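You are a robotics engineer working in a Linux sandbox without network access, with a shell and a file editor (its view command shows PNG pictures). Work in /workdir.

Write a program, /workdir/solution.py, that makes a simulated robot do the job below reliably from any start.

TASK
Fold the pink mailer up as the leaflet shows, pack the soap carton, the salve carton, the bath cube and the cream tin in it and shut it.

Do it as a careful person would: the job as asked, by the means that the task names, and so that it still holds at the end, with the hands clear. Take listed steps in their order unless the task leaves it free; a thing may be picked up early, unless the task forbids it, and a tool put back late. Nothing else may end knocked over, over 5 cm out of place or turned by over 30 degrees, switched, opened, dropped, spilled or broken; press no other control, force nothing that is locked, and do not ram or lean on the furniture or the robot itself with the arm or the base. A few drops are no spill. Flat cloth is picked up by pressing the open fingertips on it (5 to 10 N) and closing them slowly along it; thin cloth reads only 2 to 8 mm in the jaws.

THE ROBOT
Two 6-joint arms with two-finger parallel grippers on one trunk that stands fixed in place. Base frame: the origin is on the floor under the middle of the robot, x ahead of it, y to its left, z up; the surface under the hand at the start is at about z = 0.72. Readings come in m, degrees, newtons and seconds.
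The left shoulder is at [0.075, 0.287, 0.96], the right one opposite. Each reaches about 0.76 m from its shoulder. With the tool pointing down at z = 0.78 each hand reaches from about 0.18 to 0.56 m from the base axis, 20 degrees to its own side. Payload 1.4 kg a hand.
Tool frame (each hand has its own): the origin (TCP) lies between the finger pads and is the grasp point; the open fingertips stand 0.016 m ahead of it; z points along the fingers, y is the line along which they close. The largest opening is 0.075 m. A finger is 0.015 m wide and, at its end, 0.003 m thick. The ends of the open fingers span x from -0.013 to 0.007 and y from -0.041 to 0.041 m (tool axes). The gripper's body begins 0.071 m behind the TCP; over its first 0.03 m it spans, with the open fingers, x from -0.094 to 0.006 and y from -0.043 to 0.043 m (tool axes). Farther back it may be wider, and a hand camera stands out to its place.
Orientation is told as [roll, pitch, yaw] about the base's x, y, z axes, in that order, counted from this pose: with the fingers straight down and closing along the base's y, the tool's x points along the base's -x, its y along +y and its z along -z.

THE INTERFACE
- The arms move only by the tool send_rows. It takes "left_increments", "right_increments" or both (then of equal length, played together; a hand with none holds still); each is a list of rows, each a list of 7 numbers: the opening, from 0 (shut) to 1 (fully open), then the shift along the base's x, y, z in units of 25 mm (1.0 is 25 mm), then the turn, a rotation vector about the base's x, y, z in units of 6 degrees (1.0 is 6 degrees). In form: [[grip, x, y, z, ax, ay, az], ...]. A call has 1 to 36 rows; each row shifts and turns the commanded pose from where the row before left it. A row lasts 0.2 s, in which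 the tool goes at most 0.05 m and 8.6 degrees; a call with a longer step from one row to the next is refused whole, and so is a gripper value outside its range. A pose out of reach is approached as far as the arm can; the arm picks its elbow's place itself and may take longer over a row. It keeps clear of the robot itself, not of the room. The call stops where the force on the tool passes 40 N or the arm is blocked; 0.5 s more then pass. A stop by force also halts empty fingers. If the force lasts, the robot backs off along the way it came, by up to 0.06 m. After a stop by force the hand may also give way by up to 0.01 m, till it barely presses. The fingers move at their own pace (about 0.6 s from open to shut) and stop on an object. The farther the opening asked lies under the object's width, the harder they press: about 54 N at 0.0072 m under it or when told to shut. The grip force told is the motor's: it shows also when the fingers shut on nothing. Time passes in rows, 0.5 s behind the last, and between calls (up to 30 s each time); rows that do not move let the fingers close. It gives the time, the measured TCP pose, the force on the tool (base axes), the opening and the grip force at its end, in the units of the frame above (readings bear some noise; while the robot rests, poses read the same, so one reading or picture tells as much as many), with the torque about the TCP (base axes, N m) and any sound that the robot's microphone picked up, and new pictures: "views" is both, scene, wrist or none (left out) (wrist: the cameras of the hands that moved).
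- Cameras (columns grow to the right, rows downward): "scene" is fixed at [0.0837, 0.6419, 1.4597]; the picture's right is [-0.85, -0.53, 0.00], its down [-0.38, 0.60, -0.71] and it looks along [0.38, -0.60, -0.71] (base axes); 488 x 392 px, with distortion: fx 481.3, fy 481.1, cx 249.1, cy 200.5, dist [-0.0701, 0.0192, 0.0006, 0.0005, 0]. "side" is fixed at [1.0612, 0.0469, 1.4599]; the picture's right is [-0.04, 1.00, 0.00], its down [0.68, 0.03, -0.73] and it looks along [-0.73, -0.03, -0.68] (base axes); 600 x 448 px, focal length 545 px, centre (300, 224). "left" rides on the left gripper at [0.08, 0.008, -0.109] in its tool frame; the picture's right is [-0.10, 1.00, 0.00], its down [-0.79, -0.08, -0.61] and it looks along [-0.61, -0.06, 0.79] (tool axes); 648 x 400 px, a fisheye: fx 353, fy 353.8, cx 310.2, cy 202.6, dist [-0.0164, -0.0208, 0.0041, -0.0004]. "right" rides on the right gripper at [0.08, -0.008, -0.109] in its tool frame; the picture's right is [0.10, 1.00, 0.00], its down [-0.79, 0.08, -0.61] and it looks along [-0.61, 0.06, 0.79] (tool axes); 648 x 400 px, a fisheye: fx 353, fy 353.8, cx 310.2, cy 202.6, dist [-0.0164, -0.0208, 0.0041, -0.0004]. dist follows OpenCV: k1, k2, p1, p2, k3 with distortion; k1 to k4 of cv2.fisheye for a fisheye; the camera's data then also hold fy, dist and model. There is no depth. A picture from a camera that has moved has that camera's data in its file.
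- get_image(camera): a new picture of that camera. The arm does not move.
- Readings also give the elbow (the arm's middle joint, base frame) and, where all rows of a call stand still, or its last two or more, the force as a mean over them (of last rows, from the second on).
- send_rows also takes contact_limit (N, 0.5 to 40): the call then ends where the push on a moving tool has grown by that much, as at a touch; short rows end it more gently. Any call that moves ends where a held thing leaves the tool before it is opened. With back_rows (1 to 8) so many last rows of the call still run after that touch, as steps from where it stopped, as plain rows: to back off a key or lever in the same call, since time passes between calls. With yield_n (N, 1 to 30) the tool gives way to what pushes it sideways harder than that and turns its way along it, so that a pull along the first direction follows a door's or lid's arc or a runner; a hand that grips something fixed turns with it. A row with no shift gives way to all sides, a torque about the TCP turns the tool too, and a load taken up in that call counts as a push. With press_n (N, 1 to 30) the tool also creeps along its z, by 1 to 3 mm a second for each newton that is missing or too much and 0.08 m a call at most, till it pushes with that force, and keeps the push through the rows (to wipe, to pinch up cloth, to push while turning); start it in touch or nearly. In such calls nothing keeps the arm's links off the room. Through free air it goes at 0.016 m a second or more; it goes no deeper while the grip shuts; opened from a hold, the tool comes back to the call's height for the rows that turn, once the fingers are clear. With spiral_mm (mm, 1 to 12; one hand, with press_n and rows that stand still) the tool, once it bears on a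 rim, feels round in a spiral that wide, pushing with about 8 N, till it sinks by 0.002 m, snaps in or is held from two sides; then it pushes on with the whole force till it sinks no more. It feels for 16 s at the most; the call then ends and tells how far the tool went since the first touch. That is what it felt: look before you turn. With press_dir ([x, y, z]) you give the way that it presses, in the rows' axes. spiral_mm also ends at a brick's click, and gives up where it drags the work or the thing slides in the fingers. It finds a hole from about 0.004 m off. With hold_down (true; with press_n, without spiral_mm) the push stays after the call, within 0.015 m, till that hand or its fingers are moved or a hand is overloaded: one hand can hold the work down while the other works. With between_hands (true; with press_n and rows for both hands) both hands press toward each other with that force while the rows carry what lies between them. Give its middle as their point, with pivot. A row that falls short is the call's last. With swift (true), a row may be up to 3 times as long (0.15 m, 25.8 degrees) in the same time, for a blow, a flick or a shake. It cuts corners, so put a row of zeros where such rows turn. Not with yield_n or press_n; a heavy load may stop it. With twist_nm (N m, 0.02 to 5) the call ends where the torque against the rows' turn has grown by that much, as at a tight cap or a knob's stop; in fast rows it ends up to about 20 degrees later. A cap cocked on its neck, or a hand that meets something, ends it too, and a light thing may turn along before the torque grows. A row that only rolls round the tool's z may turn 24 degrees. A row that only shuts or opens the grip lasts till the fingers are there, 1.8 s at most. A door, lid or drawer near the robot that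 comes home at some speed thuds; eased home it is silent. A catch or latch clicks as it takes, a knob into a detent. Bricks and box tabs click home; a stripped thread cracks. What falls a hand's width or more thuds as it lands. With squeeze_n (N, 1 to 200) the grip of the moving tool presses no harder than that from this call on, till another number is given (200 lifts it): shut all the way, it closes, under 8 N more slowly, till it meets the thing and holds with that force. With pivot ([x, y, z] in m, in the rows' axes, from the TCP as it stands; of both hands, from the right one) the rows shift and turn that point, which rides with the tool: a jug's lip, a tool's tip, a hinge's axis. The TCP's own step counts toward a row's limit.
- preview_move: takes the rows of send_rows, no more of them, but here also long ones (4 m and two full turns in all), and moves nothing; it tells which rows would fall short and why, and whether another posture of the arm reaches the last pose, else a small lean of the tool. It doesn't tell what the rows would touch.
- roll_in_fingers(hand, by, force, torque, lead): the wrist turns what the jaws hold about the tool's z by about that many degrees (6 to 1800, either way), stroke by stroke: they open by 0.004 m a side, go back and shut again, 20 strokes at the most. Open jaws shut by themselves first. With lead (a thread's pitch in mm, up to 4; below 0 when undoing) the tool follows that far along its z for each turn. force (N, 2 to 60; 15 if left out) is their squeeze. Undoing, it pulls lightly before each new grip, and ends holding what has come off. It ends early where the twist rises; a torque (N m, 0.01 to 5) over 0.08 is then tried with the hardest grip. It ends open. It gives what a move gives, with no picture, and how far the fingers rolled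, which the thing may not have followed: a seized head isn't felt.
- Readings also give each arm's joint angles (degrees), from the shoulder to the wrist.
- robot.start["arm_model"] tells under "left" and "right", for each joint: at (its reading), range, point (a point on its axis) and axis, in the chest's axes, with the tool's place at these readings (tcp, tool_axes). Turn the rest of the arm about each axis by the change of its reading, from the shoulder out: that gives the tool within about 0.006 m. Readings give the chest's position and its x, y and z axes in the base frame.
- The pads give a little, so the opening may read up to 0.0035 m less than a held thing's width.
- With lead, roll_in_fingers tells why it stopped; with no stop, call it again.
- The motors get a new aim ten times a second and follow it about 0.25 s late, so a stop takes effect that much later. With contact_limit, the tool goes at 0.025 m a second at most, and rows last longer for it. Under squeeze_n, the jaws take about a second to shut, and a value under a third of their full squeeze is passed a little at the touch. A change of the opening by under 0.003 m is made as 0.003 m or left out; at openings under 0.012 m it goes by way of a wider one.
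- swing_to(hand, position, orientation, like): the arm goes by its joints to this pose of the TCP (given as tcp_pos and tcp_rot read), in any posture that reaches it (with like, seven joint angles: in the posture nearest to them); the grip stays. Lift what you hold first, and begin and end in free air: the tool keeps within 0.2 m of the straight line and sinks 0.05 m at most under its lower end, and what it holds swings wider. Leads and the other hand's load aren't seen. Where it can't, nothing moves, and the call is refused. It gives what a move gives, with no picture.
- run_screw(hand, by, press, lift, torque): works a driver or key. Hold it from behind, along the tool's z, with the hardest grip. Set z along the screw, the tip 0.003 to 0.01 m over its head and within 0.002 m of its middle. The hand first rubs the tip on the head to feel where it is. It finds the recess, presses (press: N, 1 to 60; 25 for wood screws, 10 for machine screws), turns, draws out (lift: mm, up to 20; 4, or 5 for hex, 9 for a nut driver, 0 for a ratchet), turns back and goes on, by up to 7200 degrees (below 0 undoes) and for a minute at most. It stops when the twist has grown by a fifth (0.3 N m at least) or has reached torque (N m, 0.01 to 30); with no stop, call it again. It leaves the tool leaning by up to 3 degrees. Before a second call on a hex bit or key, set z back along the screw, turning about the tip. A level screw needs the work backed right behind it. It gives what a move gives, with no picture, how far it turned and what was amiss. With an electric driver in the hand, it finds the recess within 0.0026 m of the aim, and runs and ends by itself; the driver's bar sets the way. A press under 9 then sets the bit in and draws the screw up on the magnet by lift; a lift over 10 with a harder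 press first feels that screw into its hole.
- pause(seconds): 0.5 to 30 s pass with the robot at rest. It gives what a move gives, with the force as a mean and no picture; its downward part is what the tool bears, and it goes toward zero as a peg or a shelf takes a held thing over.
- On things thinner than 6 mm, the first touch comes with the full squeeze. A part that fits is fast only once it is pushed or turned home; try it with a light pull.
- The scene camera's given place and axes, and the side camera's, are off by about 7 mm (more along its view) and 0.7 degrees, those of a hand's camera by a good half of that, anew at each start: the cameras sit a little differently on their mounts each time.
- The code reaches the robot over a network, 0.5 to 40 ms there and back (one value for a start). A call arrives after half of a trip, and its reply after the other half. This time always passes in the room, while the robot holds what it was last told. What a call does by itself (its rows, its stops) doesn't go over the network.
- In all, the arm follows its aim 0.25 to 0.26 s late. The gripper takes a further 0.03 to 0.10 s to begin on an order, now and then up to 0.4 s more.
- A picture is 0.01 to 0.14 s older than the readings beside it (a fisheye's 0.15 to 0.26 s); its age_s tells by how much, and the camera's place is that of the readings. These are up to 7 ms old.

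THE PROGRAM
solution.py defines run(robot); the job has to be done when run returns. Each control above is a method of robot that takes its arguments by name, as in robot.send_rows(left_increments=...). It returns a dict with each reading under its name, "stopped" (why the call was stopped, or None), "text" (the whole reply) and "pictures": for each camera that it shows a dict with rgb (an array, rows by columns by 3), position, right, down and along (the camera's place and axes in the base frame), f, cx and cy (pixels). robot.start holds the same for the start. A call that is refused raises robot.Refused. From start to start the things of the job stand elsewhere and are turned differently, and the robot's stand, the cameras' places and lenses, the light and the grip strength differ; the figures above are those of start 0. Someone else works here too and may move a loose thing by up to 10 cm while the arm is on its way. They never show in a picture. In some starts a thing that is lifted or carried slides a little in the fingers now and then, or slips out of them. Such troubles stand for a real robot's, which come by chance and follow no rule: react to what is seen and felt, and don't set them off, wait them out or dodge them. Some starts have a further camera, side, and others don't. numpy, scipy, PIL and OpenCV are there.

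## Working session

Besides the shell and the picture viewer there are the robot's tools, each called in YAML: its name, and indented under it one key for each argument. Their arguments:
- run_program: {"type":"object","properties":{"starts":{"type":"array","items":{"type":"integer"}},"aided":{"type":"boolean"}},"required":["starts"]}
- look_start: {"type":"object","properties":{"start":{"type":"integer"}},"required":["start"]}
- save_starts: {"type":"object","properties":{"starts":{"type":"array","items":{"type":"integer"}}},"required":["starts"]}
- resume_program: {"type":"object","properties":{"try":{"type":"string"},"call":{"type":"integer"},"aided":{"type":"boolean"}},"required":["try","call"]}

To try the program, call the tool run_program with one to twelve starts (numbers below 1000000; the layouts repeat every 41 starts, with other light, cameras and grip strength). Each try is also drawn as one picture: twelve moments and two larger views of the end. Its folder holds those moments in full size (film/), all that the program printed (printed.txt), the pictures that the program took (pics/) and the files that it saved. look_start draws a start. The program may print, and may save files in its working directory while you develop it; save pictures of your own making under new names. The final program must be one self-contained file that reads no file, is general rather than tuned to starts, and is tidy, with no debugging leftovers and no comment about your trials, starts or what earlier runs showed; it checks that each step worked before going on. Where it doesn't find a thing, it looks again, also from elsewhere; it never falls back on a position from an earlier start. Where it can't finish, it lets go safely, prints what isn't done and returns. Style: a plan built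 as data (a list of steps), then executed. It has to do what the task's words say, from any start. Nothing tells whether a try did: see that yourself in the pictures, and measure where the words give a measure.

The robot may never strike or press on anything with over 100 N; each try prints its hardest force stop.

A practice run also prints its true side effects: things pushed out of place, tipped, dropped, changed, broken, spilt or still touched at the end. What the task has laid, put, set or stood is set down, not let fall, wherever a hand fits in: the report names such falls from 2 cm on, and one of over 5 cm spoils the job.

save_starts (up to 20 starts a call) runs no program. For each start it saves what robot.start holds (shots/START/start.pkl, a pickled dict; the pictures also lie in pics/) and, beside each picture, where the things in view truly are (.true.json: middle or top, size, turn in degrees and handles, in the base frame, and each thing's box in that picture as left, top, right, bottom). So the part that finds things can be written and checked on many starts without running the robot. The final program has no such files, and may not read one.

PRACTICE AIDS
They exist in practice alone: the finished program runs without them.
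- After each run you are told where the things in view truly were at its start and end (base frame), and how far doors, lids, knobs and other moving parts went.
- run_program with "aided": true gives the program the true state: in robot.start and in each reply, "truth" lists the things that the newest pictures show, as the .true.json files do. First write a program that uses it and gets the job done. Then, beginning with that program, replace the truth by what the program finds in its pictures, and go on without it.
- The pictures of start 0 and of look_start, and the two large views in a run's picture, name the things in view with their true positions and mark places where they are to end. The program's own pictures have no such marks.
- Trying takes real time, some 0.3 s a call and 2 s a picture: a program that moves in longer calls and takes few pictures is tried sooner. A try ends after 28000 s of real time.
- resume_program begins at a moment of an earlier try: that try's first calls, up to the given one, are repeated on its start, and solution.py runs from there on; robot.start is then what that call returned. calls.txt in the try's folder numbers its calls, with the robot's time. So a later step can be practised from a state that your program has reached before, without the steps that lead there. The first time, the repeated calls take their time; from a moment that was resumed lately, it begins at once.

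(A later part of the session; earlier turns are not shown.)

```bash
cd /workdir/dev; cat body.py job.py
```

```text
from kin import *
from scipy.spatial import cKDTree
from scipy.spatial.distance import cdist

# ---------------------------------------------------------------- moving the hands
# Poses are those of the point between the fingers' ends, with the tool's axes, in
# the world: the base's frame, raised to the table.

HANDS = ('left', 'right')
TABLE = frame(origin=(0, 0, 720))
TIPS = frame(origin=(0, 0, 15.5))
OPEN = 75.0
TRUNK = np.array([155.0, 131.0])
STIFFNESS = np.array([78.0, 78.0, 78.0, 10.0, 10.0, 10.0])
FRICTION = np.array([0.25, 0.76, 0.28, 0.15, 0.34, 0.35])


FINGER = np.array([(0, -6, 6, 2.5), (15, -19, 7, 5), (35, -37, 8, 10), (50, -53, 9, 17), (63, -84, 10, 28)], float)


class Trouble(Exception):
    """A step did not go as planned."""


def block(*spans, step=14.0):
    """Points on the faces of a box."""
    axes = [np.linspace(a, b, math.ceil((b - a) / step) + 1) for a, b in spans]
    grid = np.stack(np.meshgrid(*axes), -1).reshape(-1, 3)
    return grid[np.any([(grid[:, i] == a) | (grid[:, i] == b) for i, (a, b) in enumerate(spans)], 0)]


def finger_points(opening):
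    points = []
    for depth in (0, 7, 15, 25, 35, 43, 50, 57, 63):
        low, high, thick = (np.interp(depth, FINGER[:, 0], FINGER[:, i]) for i in (1, 2, 3))
        for x in np.linspace(low, high, 3 + depth // 15):
            points += [(x, s * (opening / 2 + y), -depth) for s in (1, -1) for y in (0, thick)]
    return np.array(points)


@functools.lru_cache(maxsize=None)
def hand_shape(opening, side):
    """Balls (x, y, z, radius) that stand for the gripper, in the frame of its tips."""
    wide = 30 + opening / 2
    points = np.concatenate([finger_points(opening), block((-94, 10), (-wide, wide), (-80, -68), step=20),
                             block((-94, 6), (-43, 43), (-102, -80), step=20)])
    balls = [(-44, 0, -depth, 31) for depth in (120, 140, 160, 185)] + [(-80, 0, -112, 18), (86, -8 * side, -138, 19)]
    balls += [(x, -8 * side, -138, 7) for x in range(-10, 70, 10)]
    return np.concatenate([np.c_[points, np.zeros(len(points))], balls])


def gap(first, second):
    return (cdist(first[:, :3], second[:, :3]) - first[:, 3:] - second[:, 3]).min()


def trunk_gap(shape):
    """What is left of the room that the robot keeps between an arm and its own trunk."""
    beyond = shape[:, [0, 2]] - TRUNK
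    return (np.linalg.norm(np.maximum(beyond, 0), axis=1) + np.minimum(beyond.max(1), 0) - shape[:, 3]).min() - 12


class Hand:
    """One arm with what is known of its errors, and what it was last told."""

    empty_at, aim_is_sure, trim = 1.2, True, 0.0

    def __init__(self, name, start):
        self.name = name
        self.side = 1 if name == 'right' else -1
        self.arm = Arm(start['arm_model'][name], np.array(start['chest position']))
        self.mount = inverse(tool_pose(start, name) @ TIPS) @ camera_pose(start['pictures'][name])
        self.way = np.zeros(6)
        self.force = np.zeros(6)
        self.set_errors(np.zeros(18))
        self.read(start)
        self.aim = tool_pose(start, name)
        self.goal, self.opening = self.pose, min(OPEN, self.width)
        self.wanted = self.joints

    def set_errors(self, errors):
        """Offsets of the joints, of the camera on the hand and of the arm's foot: six numbers each."""
        self.errors = errors
        self.offsets = errors[:6] * [0, 1, 1, 1, 1, 1]
        foot = frame(origin=self.arm.points[0])
        self.base = inverse(TABLE) @ foot @ nudge(errors[12:]) @ inverse(foot)
        self.camera = self.mount @ nudge(errors[6:12])

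    def read(self, reply):
        self.joints = self.arm.joints(tool_pose(reply, self.name))
        self.width = 1000 * reply[self.name + '_grip_width']
        self.felt = np.array(reply[self.name + '_contact_force'])

    def pose_at(self, joints):
        return self.base @ self.arm.chain(joints + self.offsets)[0] @ TIPS

    @property
    def pose(self):
        return self.pose_at(self.joints)

    @property
    def grip(self):
        return min(1.0, max(0.0, float(self.opening) / OPEN))

    def joints_for(self, pose):
        joints = self.arm.joints(inverse(self.base) @ pose @ inverse(TIPS))
        return None if joints is None else joints - self.offsets

    def margin(self, pose):
        return self.arm.margin(self.joints_for(pose))

    def reaches(self, pose, opening, spare=0):
        return self.margin(pose) >= 1 + spare and trunk_gap(self.shape(pose, opening)) >= spare

    def shape(self, pose, opening):
        """Balls that stand for the hand and its arm, in the world."""
        hand = hand_shape(2 * round(float(opening) / 2), self.side)
        tool, points, axes = self.arm.chain(self.joints_for(pose) + self.offsets)
        _, shoulder, elbow, wrist, yoke, _ = carry(self.base, points)
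        centre = carry(self.base @ tool, self.arm.centre)
        links = [np.c_[np.linspace(shoulder, elbow, 8), np.full(8, 36)], np.c_[np.linspace(elbow, wrist, 9), np.full(9, 36)],
                 [(*wrist, 45), (*(centre + 65 * unit(yoke - centre)), 37), (*(wrist + centre) / 2, 36)]]
        return np.concatenate([np.c_[carry(pose, hand[:, :3]), hand[:, 3]], *links])

    def levers(self, joints):
        """The joints' torques for a unit push of the tips along, and a unit twist about, each of the world's axes."""
        tool, points, axes = self.arm.chain(joints)
        return np.c_[np.cross(axes, (tool @ TIPS)[:3, 3] - points) / 1000, axes]

    def lacking(self):
        """The further push at the tips that would make up for the joints' lag."""
        give = np.degrees(self.levers(self.joints)[:, :3] / STIFFNESS[:, None])
        return np.linalg.solve(give.T @ give + 0.004 * np.eye(3), give.T @ (self.wanted - self.joints))

    def take_up_lag(self):
        """Leads the joints from now on by what they have fallen short."""
        self.trim = np.clip(self.trim + 0.9 * (self.wanted - self.joints), -1.5, 1.5)

    def aim_for(self, pose, opening, force):
        """What to tell the arm to bring the tips to a pose and push there: led ahead by the joints' friction and give."""
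        joints = self.joints_for(pose)
        self.way = np.clip(self.way + (joints - self.wanted) / 0.03, -1, 1)
        lead = self.trim + FRICTION * self.way + np.degrees(self.levers(joints) @ force / STIFFNESS)
        self.wanted, self.goal, self.opening, self.force = joints, pose, opening, force
        return self.arm.chain(joints + lead)[0], self.grip

    def step_to(self, aim):
        """The shift and turn to a new aim, in the units of a row."""
        step = np.r_[(aim - self.aim)[:3, 3] / 25, turn_of(aim[:3, :3] @ self.aim[:3, :3].T) / 6]
        self.aim = aim
        return step


class Body:
    """Both hands."""

    def __init__(self, robot):
        self.robot = robot
        self.hands = {name: Hand(name, robot.start) for name in HANDS}
        self.left, self.right = self.hands.values()
        self.reply, self.clicks, self.draw = robot.start, 0, np.random.default_rng(0)

    def lay_out(self, paths, speed):
        """Cuts paths of (pose, opening, force) into steps of one row, the same number for each hand."""
        steps = {hand: [(hand.goal, hand.opening, hand.force)] for hand in paths}
        for index in range(max(map(len, paths.values()))):
            legs, count = {}, 1
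            for hand, path in paths.items():
                begin = steps[hand][-1]
                point = path[index] if index < len(path) else begin
                point = point if isinstance(point, tuple) else (point,)
                end = tuple(old if new is None else np.asarray(new, float)
                            for old, new in zip(begin, point + (None, None)))
                far = np.linalg.norm((end[0] - begin[0])[:3, 3]) / speed
                round_ = np.linalg.norm(turn_of(end[0][:3, :3] @ begin[0][:3, :3].T)) / min(8.0, 2 + speed / 4)
                count = max(count, math.ceil(max(far, round_, np.linalg.norm((end[2] - begin[2]) * [1, 1, 1, 5, 5, 5]) / 4)))
                legs[hand] = begin, end
            for hand, (begin, end) in legs.items():
                for share in np.arange(1, count + 1) / count:
                    steps[hand].append((blend(begin[0], end[0], share), begin[1] + share * (end[1] - begin[1]),
                                        begin[2] + share * (end[2] - begin[2])))
        return {hand: list_[1:] for hand, list_ in steps.items()}

    def check(self, steps):
        """Raises where a hand would not reach, or the arms would meet."""
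        for hand, list_ in steps.items():
            for pose, opening, _ in list_:
                if not hand.reaches(pose, opening):
                    raise Trouble(f'the {hand.name} hand cannot reach {pose[:3, 3].round()}')
        shapes = {hand: hand.shape(hand.goal, hand.opening) for hand in self.hands.values()}
        least = min(8.0, gap(*shapes.values()) - 1)
        for index in range(len(next(iter(steps.values())))):
            shapes.update({hand: hand.shape(*list_[index][:2]) for hand, list_ in steps.items()})
            if gap(*shapes.values()) < least:
                raise Trouble('the arms would meet')

    def move(self, paths, speed=30.0, wait=0, **options):
        steps = self.lay_out(paths, speed)
        self.check(steps)
        aims = [{hand: hand.aim_for(*step) for hand, step in zip(steps, together)} for together in zip(*steps.values())]
        aims += aims[-1:] * wait
        idle = {hand: (hand.aim, hand.grip) for hand in self.hands.values() if hand not in paths}
        for _ in range(6):
            aims = self.play(aims, options)
            if not aims:
                return
            if idle:
                self.play([idle], {})
        raise Trouble('the fingers keep catching on something')

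    def play(self, aims, options):
        """Sends the aims as rows. Gives those that are left if the fingers' loss of a passing touch has stopped them."""
        rows = []
        for index, together in enumerate(aims):
            new = {hand: (grip, hand.step_to(aim)) for hand, (aim, grip) in together.items()}
            parts = math.ceil(max(max(np.linalg.norm(step[:3]) / 1.95, np.linalg.norm(step[3:]) / 1.4, 1e-9)
                                  for _, step in new.values()))
            rows += [(index, {hand: [grip, *(step / parts).tolist()] for hand, (grip, step) in new.items()})] * parts
        for first in range(0, len(rows), 36):
            call, before = rows[first:first + 36], self.reply
            reply = self.robot.send_rows(views='none', **options,
                                         **{hand.name + '_increments': [row[hand] for _, row in call] for hand in aims[0]})
            self.take(reply)
            if reply['stopped'] or any('out of reach' in key for key in reply):
                halted = list(self.hands.values() if reply['stopped'] else aims[0])
                for hand in halted:
                    hand.aim, hand.aim_is_sure = tool_pose(reply if hand in aims[0] else before, hand.name), False
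                lost = re.search(r'row (\d+).*held thing left', str(reply['stopped']))
                index = call[min(int(lost[1]), len(call)) - 1][0] if lost else None
                if lost and all(grip > 0 or hand.width > hand.empty_at for hand, (_, grip) in aims[index].items()):
                    return aims[index:]
                for hand in halted:
                    hand.goal, hand.wanted, hand.force = hand.pose, hand.joints, np.zeros(6)
                raise Trouble(f'a move was stopped: {reply["stopped"] or "out of reach"}')
        return []

    def renew_aim(self, hand):
        """Rows count from the robot's own aim, which a stop leaves a little uncertain; a swing on the spot sets it anew."""
        angles = Rotation.from_matrix(hand.aim[:3, :3] @ DOWN).as_euler('xyz', degrees=True)
        with contextlib.suppress(self.robot.Refused):
            self.take(self.robot.swing_to(hand=hand.name, position=(hand.aim[:3, 3] / 1000).tolist(),
                                          orientation=angles.tolist(), like=list(self.reply[hand.name + '_joint angles'])))
            hand.aim_is_sure = True

    def route(self, hand, poses):
        """Poses along a way through these, on which the joints turn evenly; None where one is out of reach."""
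        if min(map(hand.margin, poses)) < 1:
            return None
        way = []
        for a, b in zip(poses, poses[1:]):
            first, last = hand.joints_for(a), hand.joints_for(b)
            count = math.ceil(max(np.linalg.norm((b - a)[:3, 3]) / 30, np.abs(last - first).max() / 6, 1e-9))
            way += [hand.pose_at(first + share * (last - first)) for share in np.arange(1, count + 1) / count] + [b]
        return way

    def room(self, hand, pose, opening, things):
        """How far the hand and its arm keep from the things, the table, the trunk and the other arm."""
        shape = hand.shape(pose, opening)
        other = self.left if hand is self.right else self.right
        near = things.query(shape[:, :3], distance_upper_bound=100)[0]
        return min((near - shape[:, 3]).min(), (shape[:, 2] - shape[:, 3]).min(), trunk_gap(shape), pose[0, 3] - TRUNK[0] - 15,
                   gap(shape, other.shape(other.goal, other.opening)) - 6)

    def find_way(self, hand, pose, opening, points):
        """A clear way to a pose: straight, over the top, or round by poses drawn at random."""
        def raised(base, height, aside=0):
            return frame(base[:3, :3], [base[0, 3], base[1, 3] - hand.side * aside, max(height, base[2, 3])])

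        def detours():
            yield []
            for aside in (0, 60, 120):
                for height in (70, 110, 150, 200):
                    yield [raised(here, height, aside), raised(pose, height, aside)]
            for _ in range(150):
                yield [frame(turn(draw.normal(0, 12, 3)) @ end[:3, :3], end[:3, 3] + draw.normal([-30, -40 * hand.side, 60], 45))
                       for end in (here, pose)]

        if hand.margin(pose) < 1:
            raise Trouble(f'the {hand.name} hand cannot reach {pose[:3, 3].round()}')
        here, things, draw = hand.goal, cKDTree(points), self.draw
        ends = [(end, self.room(hand, end, opening, things) - 1.5) for end in (here, pose)]
        for between in detours():
            way = self.route(hand, [here, *between, pose])
            if way and all(self.room(hand, step, opening, things) >= min(
                    18, *(room + np.linalg.norm((step - end)[:3, 3]) / 8 for end, room in ends))
                    for step in way[len(way) // 2::4] + way):
                return way
        raise Trouble(f'no clear way for the {hand.name} hand to {pose[:3, 3].round()}')

    def take(self, reply):
        self.reply = reply
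        self.clicks += str(reply.get('heard')).count('click')
        for hand in self.hands.values():
            hand.read(reply)
from calib import *

# ---------------------------------------------------------------- the job's state, and looking at it
< truncated lines 297-365 >
...p in way]}, speed=speed, wait=wait)

    def view(self, camera):
        picture = self.robot.get_image(camera=camera)['pictures'][camera]
        hand = self.body.hands.get(camera)
        balls = np.concatenate([arm.shape(arm.pose, arm.width) for arm in self.body.hands.values() if arm is not hand])
        balls = balls[(balls[:, 3] > 0) | (np.arange(len(balls)) % 5 == 0)]
        if hand:
            doubt = np.array([1.2, 0.3]) * (1 + np.linalg.norm(hand.force[:3]) / 4) if self.calibrated else (30, 5)
            view = View(picture, hand.pose @ hand.camera, doubt, balls, hand)
        else:
            view = View(picture, self.fixed[camera], (0.7, 0.1) if self.calibrated else (7, 0.7), balls)
        view.screen = self.mailer
        return view

    def views(self, hands):
        return [self.view(camera) for camera in (*(hand.name for hand in hands), *self.fixed)]

    def watch_pose(self, hand):
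        """A pose beside the mailer, clear of its lid's swing, from which the hand's camera sees much of it."""
        picture, centre = self.robot.start['pictures'][hand.name], self.mailer.pose[:3, 3]
        options = []
        for heading, far, height, lean in itertools.product((55, 70, 85, 100), (200, 240), (130, 170), (15, 25, 35)):
            swing = turn(Z * hand.side * heading)
            pose = frame(swing @ turn(-Y * lean) @ DOWN, centre + swing @ [-far, 0, height])
            if hand.margin(pose) > 8:
                column, row = project(picture, pose @ hand.camera, self.mailer.points[::10]).T
                seen = np.mean((row > 0) & (row < 200) & (column > 0) & (column < 648))
                options.append((seen - far / 2000 + self.body.draw.normal(0, 0.01), pose))
        things = cKDTree(np.r_[self.obstacles(), carry(self.mailer.pose, LID_ROOM)])
        for _, pose in sorted(options, key=lambda option: -option[0]):
            if self.body.room(hand, pose, 0, things) > 22:
                return pose
        raise Trouble(f'there is no place for the {hand.name} hand to watch from')

    def stand_back(self, *hands):
        """Brings the hands to where they watch the mailer."""
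        for hand in hands:
            then = self.watching.get(hand.name)
            if then is None or offset(then, self.mailer.pose, 200) > 20:
                self.travel(hand, self.watch_pose(hand), 0, wait=1)
                self.watching[hand.name] = self.mailer.pose
            if not hand.aim_is_sure:
                self.body.renew_aim(hand)

    def look(self, hands, loose=None):
        """Finds the mailer anew; loose has the greatest angles of unknown creases. Gives how far it was off, and the views."""
        views, before, loose = self.views(hands), self.mailer, loose or {}
        found = follow(before, views, loose)[0]
        right, wrong = agreement(found, views)
        creeping = [crease for crease in ('front', 'back', 'lid') if before.angles[crease] > 8]
        self.mailer = before.changed(found.pose, {crease: found.angles[crease] for crease in (*loose, *creeping)})
        self.require(right > 4 * wrong + 2000, 'the mailer is not seen well')
        return offset(found.pose, before.pose), views

    def survey(self, loose=None):
        hands = list(self.body.hands.values())
        self.stand_back(*hands)
        return self.look(hands, loose)[1]

    def on_mat(self, margin=0):
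        x, y = GROUND[..., 0], GROUND[..., 1]
        return (x > self.near + margin) & (x < self.far - margin) & (y > self.right + margin) & (y < self.left - margin)

    def find_item(self, name, views, allowed):
        return find_item(name, FORMS[name] if name in self.fallen else FORMS[name][:1], views, allowed & self.on_mat(-40))

    def find_items(self, views, names):
        """Looks for these items all over the table; gives the names of those that do not show."""
        found = {name: self.find_item(name, views, True) for name in names}
        self.items.update({name: item for name, item in found.items() if item})
        return [name for name, item in found.items() if not item]

    def view_tray(self, hand, x):
        """A view down into the tray, between the open fingers."""
        self.travel(hand, self.mailer.pose @ at((x, -52, 100), tilted(0, 0, -4)), OPEN, wait=1)
        return self.view(hand.name)

    def seek_items(self, names):
        """Looks for these items in the tray and from above either side of the table, till all are found."""
        hands, views = list(self.body.hands.values()), []
        self.stand_back(*hands)
        for hand in hands if self.mailer.angles['left top'] > 60 else ():
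            with contextlib.suppress(Trouble):
                views.append(self.view_tray(hand, 35 * hand.side))
                self.stand_back(hand)
        for aside, ahead in ((300, 360), (420, 430), (220, 450), (380, 280)):
            for hand in hands:
                with contextlib.suppress(Trouble):
                    self.travel(hand, frame(turn(-Y * 10) @ DOWN, (ahead, -hand.side * aside, 150)), OPEN, wait=1)
                    views.append(self.view(hand.name))
            missing = self.find_items(views + self.views([]), names)
            if not missing:
                return
        raise Trouble(f'the {" and the ".join(missing)} cannot be found')

    def calibration_poses(self, hand):
        """Poses of many kinds from which the hand's camera sees a good part of the flat blank."""
        picture, centre = self.robot.start['pictures'][hand.name], self.mailer.pose[:3, 3]
        things, draw = cKDTree(self.obstacles()), self.body.draw
        for _ in range(4000):
            rotation = turn([hand.side * draw.uniform(-15, 55), draw.uniform(-35, 15), 0]) @ turn(
                Z * hand.side * draw.uniform(-70, 110)) @ DOWN
            pose = frame(rotation, centre + draw.uniform([-120, -50, 65], [100, 200, 170]) * [1, -hand.side, 1])
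            if hand.margin(pose) > 8 and pose[0, 3] < centre[0] + 100:
                column, row = project(picture, pose @ hand.camera, carry(self.mailer.pose, BLANK.rim)).T
                seen = (row > 0) & (row < 240) & (column > 0) & (column < 648)
                if seen.mean() > 0.5 and np.ptp(BLANK.rim[seen, 0]) > 300 and self.body.room(hand, pose, OPEN, things) > 55:
                    yield pose

    def get_bearings(self):
        """Finds the blank, works out the errors of arms and cameras from pictures of it, and maps the table."""
        hands, stiff = list(self.body.hands.values()), np.r_[30, 30, 10, np.full(len(BLANK.creases), 0.01)]
        self.calibrated = False
        views = self.views(hands)
        self.mailer = fit(search(Thing('mailer', BLANK, np.eye(4)), views, range(-180, 180, 5)), views, stiff, WIDE)[0]
        self.far = self.mailer.pose[0, 3] + 290
        shots = []

        def note(view, camera):
            located = locate_camera(view, self.mailer)
            if located:
                shots.append((camera, view, view.hand.joints if view.hand else view.pose, *located))

        for view, camera in zip(views, (*HANDS, *self.fixed)):
            note(view, camera)
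        for hand, other in (hands, hands[::-1]):
            self.stand_back(other)
            for pose in itertools.islice(self.calibration_poses(hand), 22):
                if sum(shot[0] == hand.name for shot in shots) < 11:
                    with contextlib.suppress(Trouble):
                        self.travel(hand, pose, OPEN, wait=1)
                        note(self.view(hand.name), hand.name)
        self.stand_back(*hands)
        for camera in (*HANDS, *self.fixed):
            note(self.view(camera), camera)
        self.require(all(sum(shot[0] == name for shot in shots) > 5 for name in HANDS), 'the blank is not seen well')
        motion, miss = calibrate(hands, [(view.hand, *rest) for _, view, *rest in shots])
        for hand in hands:
            hand.goal = hand.pose_at(hand.wanted)
        self.mailer = self.mailer.changed(motion @ self.mailer.pose)
        self.require(miss < 1.2, 'the pictures of the blank do not agree')
        located = {}
        for camera, view, _, pose, _ in shots:
            view.pose, view.doubt = motion @ pose, (1.2, 0.3)
            located[camera] = view.pose
        self.fixed = {camera: located[camera] for camera in self.fixed if camera in located}
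        self.calibrated = True
        views = [shot[1] for shot in shots]
        self.near, self.far, self.right, self.left = map_table(views, self.mailer)
        missing = self.find_items(views, GOODS)
        if missing:
            self.seek_items(missing)

    def let_go(self, first='right'):
        """One hand after the other takes its push off, opens and draws back from whatever it touches."""
        for hand in sorted(self.body.hands.values(), key=lambda hand: hand.name != first):
            if hand.name not in self.watching:
                opening = min(OPEN, hand.width + (0 if hand.width < 1.2 else 30 if hand.width < 20 else 10))
                for point in ((hand.pose, None, np.zeros(6)), jaws(opening)):
                    with contextlib.suppress(Trouble):
                        self.move({hand: [point]}, wait=2, squeeze_n=200)
                for pose in (moved(drawn_back(hand.goal, 75), z=10), moved(hand.goal, z=75), drawn_back(hand.goal, 35)):
                    with contextlib.suppress(Trouble):
                        self.move({hand: [pose]}, speed=10, wait=1)
                        break
                with contextlib.suppress(Trouble):
                    self.move({hand: [moved(hand.goal, z=35)]}, speed=12, wait=1)


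class Side:
    """One hand at its side of the mailer. Poses are given as for the right side and are mirrored for the left."""

    def __init__(self, job, name):
        self.job, self.name, self.hand = job, name, job.body.hands[name]
        self.mirror, self.mirror_tool = np.diag([self.hand.side, 1, 1, 1]), np.diag([1, self.hand.side, 1, 1])

    @property
    def other(self):
        return Side(self.job, HANDS[self.name == 'left'])

    @property
    def axes(self):
        return (self.job.mailer.pose @ self.mirror)[:3, :3]

    @property
    def here(self):
        return self.mirror @ inverse(self.job.mailer.pose) @ self.hand.goal @ self.mirror_tool

    @property
    def actual(self):
        pose = self.hand.goal if self.job.rehearsing else self.hand.pose
        return self.mirror @ inverse(self.job.mailer.pose) @ pose @ self.mirror_tool

    def world(self, pose):
        return self.job.mailer.pose @ self.mirror @ pose @ self.mirror_tool

    def crease(self, name):
        return name if name in BLANK.creases else f'{self.name} {name}'

    def angle(self, name):
        return self.job.mailer.angles[self.crease(name)]

    def expect(self, angles):
        self.job.mailer = self.job.mailer.changed(angles={self.crease(name): angle for name, angle in angles.items()})

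    def go(self, *waypoints, **options):
        """Moves through waypoints: poses, or (pose, opening, push) with None for what stays."""
        path = []
        for point in waypoints:
            pose, opening, force = ((point if isinstance(point, tuple) else (point,)) + (None, None))[:3]
            if force is not None:
                force = (np.r_[force, np.zeros(6)][:6].reshape(2, 3) @ self.axes.T * [[1], [self.hand.side]]).ravel()
            path.append((None if pose is None else self.world(pose), opening, force))
        return self.job.move({self.hand: path}, **options)

    def approach(self, pose, opening, confirm=False):
        """Travels to a pose by a clear way. With confirm it then makes sure that the mailer is still in its place."""
        self.job.travel(self.hand, self.world(pose), opening, wait=int(confirm))
        if confirm:
            before = self.job.mailer
            self.job.require(self.job.look([self.hand])[0] < 12, 'the mailer has moved')
            self.job.mailer = self.job.mailer.changed(blend(before.pose, self.job.mailer.pose, 0.5))

    def track(self, poses, most=9.0, within=5.0):
        """Goes from pose to pose and pushes as much harder as it takes to get there."""
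        force = self.axes.T @ self.hand.force[:3]
        for pose in poses:
            for _ in range(3):
                self.go((pose, None, force), speed=7)
                force = force + 0.9 * self.axes.T @ self.hand.lacking()
                force *= min(1, most / (np.linalg.norm(force) + 1e-9))
                if np.linalg.norm((self.hand.pose - self.hand.goal)[:3, 3]) < within:
                    break


def thinned(points):
    return 10.0 * np.unique(np.round(points / 10), axis=0)


class Rehearsal(Job):
    """A stand-in for the job that only notes, in the mailer's frame, the poses that actions take and the room they need."""

    rehearsing = True

    def __init__(self, job):
        self.__dict__.update(job.__dict__)
        self.body = copy.copy(job.body)
        self.body.hands = {name: copy.copy(hand) for name, hand in job.body.hands.items()}
        self.poses, self.room = [], np.zeros((0, 3))

    def move(self, paths, **options):
        room = [self.room, carry(inverse(self.mailer.pose), self.mailer.points)]
        for hand, path in paths.items():
            for pose, opening, _ in path:
                hand.width = hand.opening = hand.opening if opening is None else opening
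                if pose is not None:
                    hand.goal, local = pose, inverse(self.mailer.pose) @ pose
                    self.poses.append((hand, local, hand.opening))
                    balls = hand_shape(2 * round(hand.opening / 2), hand.side)
                    room += [carry(local, balls[:, :3]) + np.outer(balls[:, 3], way) for way in (X, -X, Y, -Y, -Z)]
        self.room = thinned(np.concatenate(room))
        return {}

    def travel(self, hand, pose, opening, **options):
        self.move({hand: [(pose, opening, None)]})

    def look(self, hands, loose=None):
        return 0, []

    def skip(self, *_):
        pass

    require = stand_back = survey = pause = skip

    def slack(self, stance, floor=0.0):
        """What is to spare, roughly in degrees, with the mailer at that pose; the count ends once it is under floor."""
        room = carry(stance, self.room)
        least = min((stance[0, 3] - self.near + 20) / 3, (self.far - (room[:, 0] - room[:, 2] / 5).max()) / 3)
        for index, (hand, local, opening) in enumerate(self.poses):
            pose = stance @ local
            least = min(least, hand.margin(pose), (pose[0, 3] - self.near + 42) / 3 if pose[2, 3] < 12 else 99)
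            if least >= floor and pose[0, 3] < 420:
                least = min(least, trunk_gap(hand.shape(pose, opening)) / 1.5)
            if least < floor:
                self.poses.insert(0, self.poses.pop(index))
                break
        return least

    def footprint(self, stance):
        return carry(stance, self.room[self.room[:, 2] < 40])[:, :2]
```

```bash
cd /workdir/dev; sed -n 1,75p job.py; cat harness.py build.py dry.py
```

```text
from calib import *

# ---------------------------------------------------------------- the job's state, and looking at it


def tilted(yaw=0, out=0, back=0):
    """A hand that points down with its camera toward -y, turned by yaw, its top then leant toward +x and +y."""
    return turn([-back, out, 0]) @ turn(Z * (90 + yaw)) @ DOWN


def at(point, rotation, tip=(0, 0, 0)):
    """The hand's pose that brings one of its own points to a point."""
    return frame(rotation, np.asarray(point, float) - rotation @ np.asarray(tip, float))


def moved(pose, x=0, y=0, z=0):
    return frame(origin=(x, y, z)) @ pose


def drawn_back(pose, by):
    return pose @ frame(origin=-by * Z)


def load(*force):
    """A waypoint that only changes the push."""
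    return None, None, force


def jaws(opening):
    """A waypoint that only changes the opening."""
    return None, opening


LID_ROOM = block((-150, 150), (-170, 200), (0, 215), step=25)


class Job:
    """The robot, and what it knows of the things on the table."""

    rehearsing = False

    def __init__(self, robot):
        self.robot, self.body = robot, Body(robot)
        self.fixed = {name: inverse(TABLE) @ camera_pose(picture)
                      for name, picture in robot.start['pictures'].items() if name not in HANDS}
        self.calibrated = False
        self.mailer, self.items, self.packed, self.fallen = None, {}, set(), set()
        self.near, self.far, self.right, self.left = 100.0, 900.0, -650.0, 650.0
        self.keep_free = np.zeros((0, 2))
        self.watching = {}

    def require(self, condition, complaint):
        if not condition:
            raise Trouble(complaint)

    def move(self, paths, **options):
        for hand in paths:
            self.watching.pop(hand.name, None)
        return self.body.move(paths, **options)

    def pause(self, seconds):
        self.body.take(self.robot.pause(seconds=seconds))

    def obstacles(self, but=None):
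        wall = block((self.far, self.far), (self.right, self.left), (0, 300), step=20)
        things = [self.mailer, *(item for name, item in self.items.items() if name != but)]
        return np.concatenate([wall + np.outer(wall[:, 2], X) / 5, *(thing.points for thing in things)])

    def travel(self, hand, pose, opening, speed=40.0, wait=0, but=None, held=None):
        way = self.body.find_way(hand, pose, held or opening, self.obstacles(but))
        hand.trim = 0.0
        self.move({hand: [(step, opening, np.zeros(6)) for step in way]}, speed=speed, wait=wait)

    def view(self, camera):
        picture = self.robot.get_image(camera=camera)['pictures'][camera]
# development harness: logs, saves states, resumes
import plan as P, job as J
from plan import *
import pickle,time,os,traceback,sys
np.set_printoptions(precision=1,suppress=True,linewidth=190)
def tname(k):
    k=k[12:];return k.replace('wall top','top').replace('lid wing','wing').replace(' flap','').replace(' wall','')
def short(k): return ''.join(w[0].upper() for w in k.split()[:-1])+k.split()[-1]
G=np.eye(4)
def tpose(t): return G@on_table(t['centre'][0]*1000,t['centre'][1]*1000,t['yaw'])
def diff(a,b): return np.r_[(a-b)[:2,3],wrap(yaw_of(a)-yaw_of(b),90)]
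def xy(a): return np.r_[a[:2,3],yaw_of(a)].round()
class Spy:
    def __init__(s,robot,n=0,drop=()):
        s.robot,s.n,s.truth,s.fresh,s.Refused,s.drop=robot,n,{},{},robot.Refused,drop
        s.start=dict(robot.start);s.start['pictures']={k:v for k,v in robot.start.get('pictures',{}).items() if k not in drop}
        s.t=robot.start.get('t',0);s.note(robot.start);s.log=[];s.job=None;s.pics=0
    def note(s,r):
        s.t=r.get('t',s.t)
        for t in r.get('truth') or []: s.truth[t['name']]=t;s.fresh[t['name']]=s.n
    peek=0;shown={};within={}
    def send_rows(s,**k):
        call=s.__getattr__('send_rows');keys=[x for x in k if x.endswith('_increments')];n=len(k[keys[0]])
        where=[x.name for x in traceback.extract_stack()]
        s.peek=next((s.within[w] for w in where[::-1] if w in s.within),0)
        if not s.peek or 'travel' in where: return call(**k)
        heard=None
        for a in range(0,n,s.peek):
            r=call(**dict(k,**{x:k[x][a:a+s.peek] for x in keys}));heard=r.get('heard') or heard
            o=f"    {s.n} {s.log[-1]['where'].split('/')[-1]} {min(n,a+s.peek)}/{n}"
            [s.get_image(camera=c) for c in s.cam.split()];m=s.truth.get('pink mailer');M=s.job.mailer.pose
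            for x in keys:
                h=copy.copy(s.job.body.hands[x.split('_')[0]]);h.read(r);mi=np.diag([h.side,1,1,1])
                o+=f" {h.name[0]} {(mi@inverse(M)@h.pose)[:3,3]} w {h.width:.1f}"+(f" N {r[h.name+'_grasp_force']:.0f}" if r[h.name+'_grasp_force']>2 else '')
            if m:
                D=inverse(M)@tpose(m);D=np.r_[D[:2,3],yaw_of(D)]
                if np.abs(D-s.shown.get('box',0)).max()>1.5: o+=f' BOX {D.round()}';s.shown['box']=D
                if m['tilt']>1: o+=f" tilt {m['tilt']}"
            ch={c:v for c,v in s.angles().items() if abs(v-s.shown.get(c,0))>=(1 if c.endswith(("top","front","back","outer")) else 2)};s.shown.update(ch)
            print(o,*[f'{short(c)} {v:.0f}' for c,v in ch.items()])
            if r['stopped']:
                r=dict(r,stopped=re.sub(r'row (\d+)',lambda m:f'row {int(m[1])+a}',r['stopped']));break
        return dict(r,heard=heard) if heard else r
    def __getattr__(s,name):
        def call(**k):
            r=getattr(s.robot,name)(**k);s.n+=1;s.note(r);s.pics+=len(r.get('pictures',{}))
            f=[x for x in traceback.extract_stack() if x.filename.endswith(('folds.py','plan.py'))]
            where='/'.join(f'{x.name}:{x.lineno}' for x in f[-2:])
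            s.log.append(dict({a:b for a,b in r.items() if a not in('pictures','text')},n=s.n,call=name,where=where,args=k,
                M=s.job.mailer and s.job.mailer.pose,goal={h.name:(h.goal,h.force,h.aim,h.wanted,h.way,h.opening) for h in s.job.body.hands.values()},A=s.job.mailer and s.job.mailer.angles))
            for x in r:
                if not x.startswith(('left','right','chest')) and x not in ('t','text','truth','pictures','stops so far') and not x.startswith('stopped ') and r[x]: print(f'   !! {s.n} {where} {x}: {str(r[x])[:90]}')
            return r
        return call
    def show(s,tag,side,names,cams='scene side left right'):
        [s.get_image(camera=c) for c in cams.split() if c in s.start['pictures']];job=s.job;F={tname(k):s.n-v for k,v in s.fresh.items()};A=s.angles()
        m=s.truth['pink mailer'];D=inverse(job.mailer.pose)@tpose(m)
        print('   ',s.n,tag,*[f'{short(k)} {A[k]}'+('' if F[k]<len(cams.split()) else '?') for k in map(side.crease,names)],'w',round(side.hand.width,1),round(job.body.reply[side.name+'_grasp_force']),(side.mirror@inverse(job.mailer.pose)@side.hand.pose)[:3,3],'box',xy(D),m['tilt'])
    def angles(s):
        A={tname(k):t['now'] for k,t in s.truth.items() if 'now' in t}
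        m=s.truth.get('pink mailer')
        for k,t in s.truth.items():
            if m and k.endswith(' ear') and 'axis' in t and s.n-s.fresh.get(k,-9)<4 and abs(t['axis'][2])>0.85:
                a=on_table(0,0,m['yaw'])[:3,:3].T@np.array(t['axis']);a*=np.sign(a[2]);w='back' if 'back' in k else 'front'
                A[w]=round(90-math.degrees(math.asin(a[1]))*(1 if w=='back' else -1),1)
        return A
def pack_view(v):
    p=dict(v.picture);p['rgb']=cv2.imencode('.png',p['rgb'])[1].tobytes();return dict(picture=p,pose=v.pose,doubt=v.doubt,balls=v.balls,hand=v.hand and v.hand.name)
def unpack_view(d):
    p=dict(d['picture']);p['rgb']=cv2.imdecode(np.frombuffer(p['rgb'],np.uint8),1);return View(p,d['pose'],d['doubt'],d['balls'],d['hand'])
def lite(t): return t and (t.name,t.pose,t.angles,FORMS.get(t.name,(BLANK,)).index(t.form))
def heavy(t): return t and Thing(t[0],FORMS.get(t[0],(BLANK,))[t[3] if len(t)>3 else 0],t[1],t[2])
def state_of(job):
    d=dict(job.__dict__);d.pop('robot');b=copy.copy(job.body);b.robot=None;b.reply=None;d['body']=b
    d['mailer']=lite(job.mailer);d['items']={k:lite(v) for k,v in job.items.items()};return d
def job_of(d,robot):
    job=Job.__new__(Job);job.fallen=set();job.__dict__.update(d);job.robot=job.body.robot=robot
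    job.mailer=heavy(d['mailer']);job.items={k:heavy(v) for k,v in d['items'].items()};return job
def instrument(spy):
    os.makedirs('looks',exist_ok=True);last={}
    init=View.__init__
    def vinit(s,picture,pose,doubt,balls=(),hand=None): init(s,picture,pose,doubt,balls,hand);s.balls=balls
    View.__init__=vinit
    views0=Job.views;seen={}
    def views(s,hands): seen['v']=views0(s,hands);return seen['v']
    Job.views=views
    look0=Job.look
    def look(s,hands,loose=None,*a,**k):
        loose=loose or {};before=s.mailer;t0=time.process_time()
        try: return look0(s,hands,loose,*a,**k)
        finally:
            A=spy.angles();m=spy.truth.get('pink mailer')
            pickle.dump(dict(views=[pack_view(v) for v in seen['v']],before=lite(before),after=lite(s.mailer),loose=loose,truth=spy.truth,G=G),open(f'looks/{spy.n:04d}.pkl','wb'))
            o=f'  {spy.n} look {"".join(h.name[0] for h in hands)} at {xy(s.mailer.pose)} moved {diff(s.mailer.pose,before.pose)}'
            if m: o+=f' ERR {diff(s.mailer.pose,tpose(m))}'+(f' tilt {m["tilt"]}' if m['tilt']>1 else '')
            o+=''.join(f' {short(c)} {s.mailer.angles[c]:.0f}'+(f'({A[c]:.0f})' if c in A else '') for c in loose)
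            ch={c:a for c,a in A.items() if abs(a-last.get(c,0))>=5 and c not in loose};last.update(ch);last.update({c:A[c] for c in loose if c in A})
            if ch: o+=' |'+''.join(f' {short(c)} {a:.0f}~{s.mailer.angles[c]:.0f}' for c,a in ch.items())
            print(o)
    Job.look=look
    find0=Job.find_item;count=itertools.count()
    def find(s,k,views,allowed):
        it=find0(s,k,views,allowed)
        if spy.n>70:
            pickle.dump(dict(views=[pack_view(v) for v in views],before=lite(s.mailer),truth=spy.truth,G=G,name=k,allowed=allowed),open(f'looks/item{spy.n:04d}_{next(count)}.pkl','wb'))
            t=spy.truth[k];print(f'  {spy.n} find {k[:4]} {len(views)}v',f"{xy(inverse(s.mailer.pose)@it.pose)}f{lite(it)[3]} ERR{diff(it.pose,tpose(t))} z{t['centre'][2]*1000-720:.0f}" if it else 'NONE')
        return it
    Job.find_item=find
    tray0=Job.view_tray
    def tray(s,hand,x):
        v=tray0(s,hand,x);pickle.dump(dict(views=[pack_view(v)],before=lite(s.mailer),truth=spy.truth,G=G),open(f'looks/tray{spy.n:04d}.pkl','wb'))
        m=tpose(spy.truth['pink mailer'])
        print(f'  {spy.n} tray',*[f"{k[:4]} {v.agreement(i).round()} at {xy(inverse(m)@tpose(spy.truth[k]))} z{spy.truth[k]['centre'][2]*1000-720:.0f}" for k,i in s.items.items() if in_tray(s,i) and k not in s.packed])
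        return v
    Job.view_tray=tray
    def loud(name):
        f=getattr(P,name)
        def g(job,*a,**k):
            print(f'  {spy.n} {name}',*[xy(x) if np.shape(x)==(4,4) else getattr(x,'name',x) for x in a if np.ndim(x)==0 or np.shape(x)==(4,4)])
            return f(job,*a,**k)
        setattr(P,name,g)
    for n in ('drag','set_aside'): loud(n)
def session(resume=None,stop=None,drop=(),hook=None,within=(),cam='side',attempts=None):
    """resume=(run folder prefix, step index); stop=last step index"""
    def run(robot):
        import glob
        t0=time.time();index=0;plan=None;real=sys.stdout;sys.stdout=open('out.txt','w',buffering=1)
        if resume:
            cands=[(pickle.load(open(f'/workdir/runs/{a}/state_{b:02d}.pkl','rb')),a,b) for a,b in (resume if isinstance(resume,list) else [resume])]
            S,a,index=min(cands,key=lambda c:sum(np.abs(h.arm.joints(tool_pose(robot.start,h.name))-h.joints).sum() for h in c[0]['job']['body'].hands.values()));print('resumed',a,index)
            spy=Spy(robot,S['n'],drop);spy.truth=S['truth'];G[:]=S.get('G',G);job=job_of(S['job'],spy)
            spy.start['pictures']=S['lenses'];spy.job=job;instrument(spy)
            plan=rebuild(job,S['plan'])
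        else:
            spy=Spy(robot,0,drop);job=Job(spy);spy.job=job;instrument(spy)
        spy.within,spy.cam=dict(within),cam
        if attempts: P.ATTEMPTS=attempts
        try:
            if not resume:
                plan=prepare(job);m=spy.truth.get('pink mailer')
                print('bearings',spy.n,round(spy.t),xy(job.mailer.pose),m and diff(job.mailer.pose,tpose(m)),'table',job.near,job.far,job.right,job.left,list(job.fixed))
                if m: G[:]=job.mailer.pose@inverse(tpose(m))
                print('  items',*[f'{xy(i.pose)}'+(f'{diff(i.pose,tpose(spy.truth[k]))}' if k in spy.truth else '') for k,i in job.items.items()])
                print('  plan',*[f'{xy(st.stance)} {st.steps[0].side}' for st,sp in plan if sp is st.steps[0]])
            if hook: return hook(job,plan,spy)
            while index<len(plan) and (stop is None or index<=stop):
                save(job,spy,plan,index)
                print(f'[{index}] call {spy.n} t {spy.t:.0f} real {time.time()-t0:.0f}: {plan[index][1].title} ({plan[index][1].side})')
                carry_out(job,*plan[index]);index+=1
            save(job,spy,plan,index)
        except Trouble as e: print('STOPPED',e);job.let_go()
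        except Exception: traceback.print_exc(file=sys.stdout)
        finally:
            pickle.dump(spy.log,open('log.pkl','wb'));print(f'end [{index}] call {spy.n} t {spy.t:.0f} real {time.time()-t0:.0f} cpu {time.process_time():.0f} pics {spy.pics}')
            sys.stdout=real;print(*[l for l in open('out.txt') if not l.startswith((' ','[','bear'))][-6:],sep='')
    return run
def midway(cases,within=(),cam='side scene',drop=()):
    """cases: (run folder, step index, call, function(job, plan, spy))"""
    def run(robot):
        real=sys.stdout;sys.stdout=open('out.txt','w',buffering=1);t0=time.time();best=[]
        for a,index,call,fn in cases:
            S=pickle.load(open(f'/workdir/runs/{a}/state_{index:02d}.pkl','rb'));L=pickle.load(open(f'/workdir/runs/{a}/log.pkl','rb'))
            e=next(x for x in L if x['n']==call);r=next(x for x in L[::-1] if x['n']<=call and 'left_tcp_pos' in x)
            best.append((sum(np.abs(np.subtract(r[k],robot.start[k])).sum() for k in ('left_tcp_pos','right_tcp_pos'))+abs(r['t']-robot.start['t'])/1e3,a,call,fn,S,e))
        _,a,call,fn,S,e=min(best,key=lambda b:b[0]);print('midway',a,call)
        spy=Spy(robot,call,drop);spy.truth=S['truth'];G[:]=S['G'];job=job_of(S['job'],spy);spy.start['pictures']=S['lenses'];spy.job=job;instrument(spy)
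        spy.within,spy.cam=dict(within),cam;job.mailer=job.mailer.changed(e['M'],e['A']);job.watching={}
        for n,h in job.body.hands.items(): h.goal,h.force,h.aim,h.wanted,h.way,h.opening=e['goal'][n]
        job.body.take(robot.start)
        try: fn(job,rebuild(job,S['plan']),spy)
        except Trouble as e: print('STOPPED',e)
        except Exception: traceback.print_exc(file=sys.stdout)
        finally:
            pickle.dump(spy.log,open('log.pkl','wb'));print(f'end call {spy.n} t {spy.t:.0f} real {time.time()-t0:.0f}')
            sys.stdout=real;print(*[l[:200] for l in open('out.txt')][-60:],sep='')
    return run
def save(job,spy,plan,index):
    lenses={k:{a:b for a,b in p.items() if a!='rgb'} for k,p in spy.start['pictures'].items()}
    pickle.dump(dict(job=state_of(job),n=spy.n,G=G,truth=spy.truth,lenses=lenses,plan=[(st.stance,sp.title,sp.side) for st,sp in plan]),open(f'state_{index:02d}.pkl','wb'))
def rebuild(job,saved):
    out=[];k=0
    for ways in stage_options(job):
        steps=next((w for w in ways if w[0].side==saved[k][2]),ways[0]);st=Stage(saved[k][0],steps);out+=[(st,s) for s in steps];k+=len(steps)
    return out
# concatenates the modules into one file
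import re,sys
order='geo kin body things sight calib job folds plan'.split()
imports=[];parts=[]
for m in order:
    L=[]
    for line in open(f'/workdir/dev/{m}.py').read().splitlines():
        if re.match(r'from (%s) import \*'%'|'.join(order),line): continue
        if re.match(r'(import|from) \S+',line): imports.append(line) if line not in imports else 0;continue
        L.append(line)
    parts.append('\n'.join(L).strip('\n'))
std=sorted(i for i in imports if i.split()[1] in 'collections contextlib copy functools itertools math'.split())
rest=[i for i in imports if i not in std];rest=sorted(i for i in rest if i.startswith('import'))+sorted(i for i in rest if i.startswith('from'))
head='"""Folds the pink mailer, packs the four goods in it and shuts it."""\n'
text=head+'\n'.join(std)+'\n\n'+'\n'.join(rest)+'\n\n'+'\n\n\n'.join(parts)+'\n'
open(sys.argv[1] if len(sys.argv)>1 else '/workdir/solution.py','w').write(text)
print(len(text.splitlines()),'lines')
# offline run with a perfect robot and no vision
import harness as H
from harness import *
import glob,json,body as Bd
def truth_of(s):
    T={}
    for f in glob.glob(f'/workdir/shots/{s}/pics/*.true.json'):
        for t in json.load(open(f))['things']: T[t['name']]=t
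    return T
class Fake:
    class Refused(Exception): pass
    def __init__(s,start): s.start=start;s.t=0;s.n=0;s.pics=0
    def send_rows(s,**k):
        s.t+=0.5+0.2*len(k.get('left_increments') or k['right_increments']);s.n+=1;return dict(stopped=None,heard='click')
    def pause(s,seconds): s.t+=seconds
def take(s,r):
    s.clicks+=1
    for h in s.hands.values(): h.joints=h.wanted;h.width=h.opening
Body.take=take
def views(s,hands): s.robot.pics+=len(hands)+2;return []
Job.views=views
def look(s,hands,loose=(),*a,**k): s.views(hands);return 0,[]
Job.look=look
req=Job.require
def require(s,c,m):
    if not any(w in m for w in ('fingers','go down','close','folded','slipped','come up','click','degrees','fold')): req(s,c,m)
Job.require=require
Job.find_item=lambda s,name,*a:s.items[name]
Job.view=lambda s,*a:type('V',(),{'agreement':lambda s,t:np.array([999,0])})()
def start(s):
    d=pickle.load(open(f'/workdir/shots/{s}/start.pkl','rb'));T=truth_of(s);job=Job(Fake(d))
    job.mailer=Thing('mailer',BLANK,tpose(T['pink mailer']));job.calibrated=True
    job.items={k:Thing(k,FORMS[k][0],tpose(T[k])) for k in GOODS}
    views=[View(p,inverse(TABLE)@camera_pose(p),(1,1)) for k,p in d['pictures'].items() if k in('scene','side')]
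    near,far,job.right,job.left=map_table(views,job.mailer);job.near=round(near/50)*50.;job.far=job.near+430
    return job
def dry(s,verbose=False):
    t0=time.time();job=start(s);out=[];m0=xy(job.mailer.pose)
    keep={}
    for n in ('drag','set_aside'):
        keep[n]=getattr(P,n)
        setattr(P,n,(lambda n:lambda job,*a:(out.append('D' if n=='drag' else 'A'+a[0][:2]),keep[n](job,*a))[1])(n))
    P.ATTEMPTS=1;P.print=lambda *a:out.append('!!'+str(a[0]))
    try:
        job.stand_back(*job.body.hands.values())
        plan=[(st,sp) for st in make_plan(job) for sp in st.steps]
        out+=[f'{xy(st.stance)}{st.steps[0].side[0]}' for st,sp in plan if sp is st.steps[0]]
        for i,(st,sp) in enumerate(plan):
            if i==10 and verbose: job.seek_items(['bath cube'])
            out.append(str(i));carry_out(job,st,sp)
    except Trouble as e: out.append('STOP '+str(e))
    except Exception: out.append(traceback.format_exc())
    for n in keep: setattr(P,n,keep[n])
    print(s,m0,job.near,*out,f'| t {job.robot.t:.0f} n {job.robot.n} p {job.robot.pics} cpu {time.time()-t0:.0f}',flush=True)
    return job
if __name__=='__main__':
    for s in sys.argv[1:]: dry(int(s),True)
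```

```bash
cd /workdir/runs; ls -d 119_*; grep -v '^    ' 119_start7/out.txt | cut -c1-170 | sed -n 1,60p
```

```text
119_start0
119_start12
119_start13
119_start21
119_start24
119_start30
119_start33
119_start37
119_start7
119_start9
bearings 61 115 [473. 114. -64.] [-1.1 -1.3 -0.5] table 350.0 780.0 -435.0 645.0 ['scene', 'side']
  items [396. 419.  66.][-3.  -0.3 -0.4] [ 391. -221.  101.][ 2.9 -2.5  0.6] [515. 434.  83.][-1.9  1.9 -0.8] [ 524. -193.    0.][ 1.2 -1.1 15.5]
  plan [396.  66. -65.] left [ 394.  101. -116.] left [424. -32. -94.] left
[0] call 61 t 115 real 245: raise the back wall (left)
  61 drag [396.  66. -65.]
  66 look r at [474. 113. -64.] moved [ 0.9 -1.   0.1] ERR [ 0.9 -1.   0.1]
  72 look lr at [403.  70. -64.] moved [-0.5 -0.6  0.8] ERR [-0.3 -1.2  0.4]
  77 look lr at [395.  66. -65.] moved [-1.7 -0.6  0.1] ERR [-0.5 -1.5  0.7]
  86 look lr at [395.  66. -65.] moved [-0.4  0.1 -0.1] ERR [-0.9 -0.4  0.6]
  90 look l at [395.  65. -65.] moved [ 0.3 -0.9 -0. ] ERR [-0.6 -1.3  0.6]
  100 look l at [395.  65. -65.] moved [ 0.6 -0.2  0.2] ERR [-0.1 -1.1  0.8] | LBear 14~15
  117 look lr at [391.  60. -66.] moved [-4.2 -5.2 -1.5] ERR [ 1.4 -2.2  0.2] back 79(78) LBear 2(1) Lwing -3(0)
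[1] call 117 t 254 real 515: raise the front wall (left)
  117 drag [ 394.  101. -116.]
  122 look r at [389.  62. -66.] moved [-1.6  1.8  0.3] ERR [-0.3 -0.4  0.5]
  128 look lr at [ 396.   90. -110.] moved [ 2.7 -7.3  1.5] ERR [-0.4 -0.6  1. ]
  133 look lr at [ 394.  100. -116.] moved [ 0.2 -0.2 -0.3] ERR [-0.4  0.3  0.8]
  142 look lr at [ 395.   99. -116.] moved [ 0.5 -1.1 -0.1] ERR [ 0.1 -0.8  0.8] | back 72~73
  146 look l at [ 394.   98. -116.] moved [-0.7 -0.9 -0.2] ERR [-0.5 -1.7  0.6]
  156 look l at [ 394.   98. -115.] moved [-0.5  0.3  0.3] ERR [-0.7 -0.9  1. ] | LFear 16~15
  173 look lr at [ 397.   94. -115.] moved [ 2.6 -4.6  1. ] ERR [-0.8 -0.7  0.8] front 85(82) LFear -8(-7) Lwing -0(0)
[2] call 173 t 363 real 739: fold the left ears in (left)
  173 set_aside salve carton
  177 find salv 1v [ 291.  127. -145.]f0 ERR[ 3.1 -4.7 -0.1] z10
  184 drag [424. -32. -94.]
  189 look r at [ 398.   95. -114.] moved [1.1 1.  0.4] ERR [0.3 0.4 1.2]
  195 look lr at [420. -13. -95.] moved [-0.9  6.8  1.4] ERR [ 0.6 -1.7  0.9]
  200 look lr at [424. -31. -94.] moved [ 0.1 -0.8  0.3] ERR [ 1.  -1.9  0.7]
  209 look lr at [422. -30. -94.] moved [-1.8  0.8 -0.2] ERR [-0.8 -1.1  0.6]
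  209 set_aside cream tin
  215 find soap 4v [-448.  -58.  160.]f0 ERR[-4.2  1.3 -0.3] z10
  215 find salv 4v [362.  30. 165.]f0 ERR[ 4.  -1.9  0.5] z10
  215 find bath 4v [-470.   59.  179.]f0 ERR[-3.7  2.1  1.1] z11
  215 find crea 4v NONE
  221 find soap 6v [-448.  -59.  161.]f0 ERR[-4.3  1.3  0.1] z10
  221 find salv 6v [362.  30. 165.]f0 ERR[ 4.1 -2.   0.6] z10
  221 find bath 6v [-470.   58.  177.]f0 ERR[-4.8  2.2 -0.1] z11
  221 find crea 6v NONE
  227 find soap 8v [-447.  -58.  161.]f0 ERR[-4.   0.9  0.1] z10
  227 find salv 8v [362.  30. 165.]f0 ERR[ 4.4 -1.9  0.6] z10
  227 find bath 8v [-469.   59.  177.]f0 ERR[-3.8  1.9 -0.2] z11
  227 find crea 8v [155. 113.  94.]f0 ERR[ 1.9 -0.8 15.5] z9
fold the left ears in: the right hand cannot reach [ 523. -195.   52.]
  239 look lr at [422. -31. -94.] moved [ 0.2 -1.  -0.1] ERR [-0.7 -2.1  0.5] LBear 2(1) LFear -6(-7)
  239 set_aside cream tin
  245 find soap 4v [-448.  -59.  160.]f0 ERR[-4.2  1.1 -0.3] z10
  245 find salv 4v [361.  30. 165.]f0 ERR[ 3.9 -2.1  0.5] z10
  245 find bath 4v [-471.   58.  179.]f0 ERR[-3.6  2.   1.3] z11
  245 find crea 4v NONE
  251 find soap 6v [-448.  -59.  161.]f0 ERR[-4.2  1.1  0.1] z10
  251 find salv 6v [361.  30. 165.]f0 ERR[ 4.4 -2.1  0.6] z10
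  251 find bath 6v [-471.   57.  178.]f0 ERR[-4.7  2.1  0.4] z11
  251 find crea 6v NONE
  257 find soap 8v [-448.  -59.  161.]f0 ERR[-4.   0.6 -0. ] z10
  257 find salv 8v [361.  31. 165.]f0 ERR[ 4.6 -2.1  0.7] z10
  257 find bath 8v [-470.   58.  178.]f0 ERR[-3.7  1.8  0.3] z11
  257 find crea 8v [154. 113.  94.]f0 ERR[ 1.9 -1.1 15.5] z9
fold the left ears in: the right hand cannot reach [ 524. -195.   52.]
  269 look lr at [422. -30. -94.] moved [-0.2  0.6  0.1] ERR [-0.8 -1.5  0.6] LBear 2(1) LFear -5(-7)
STOPPED could not fold the left ears in
```

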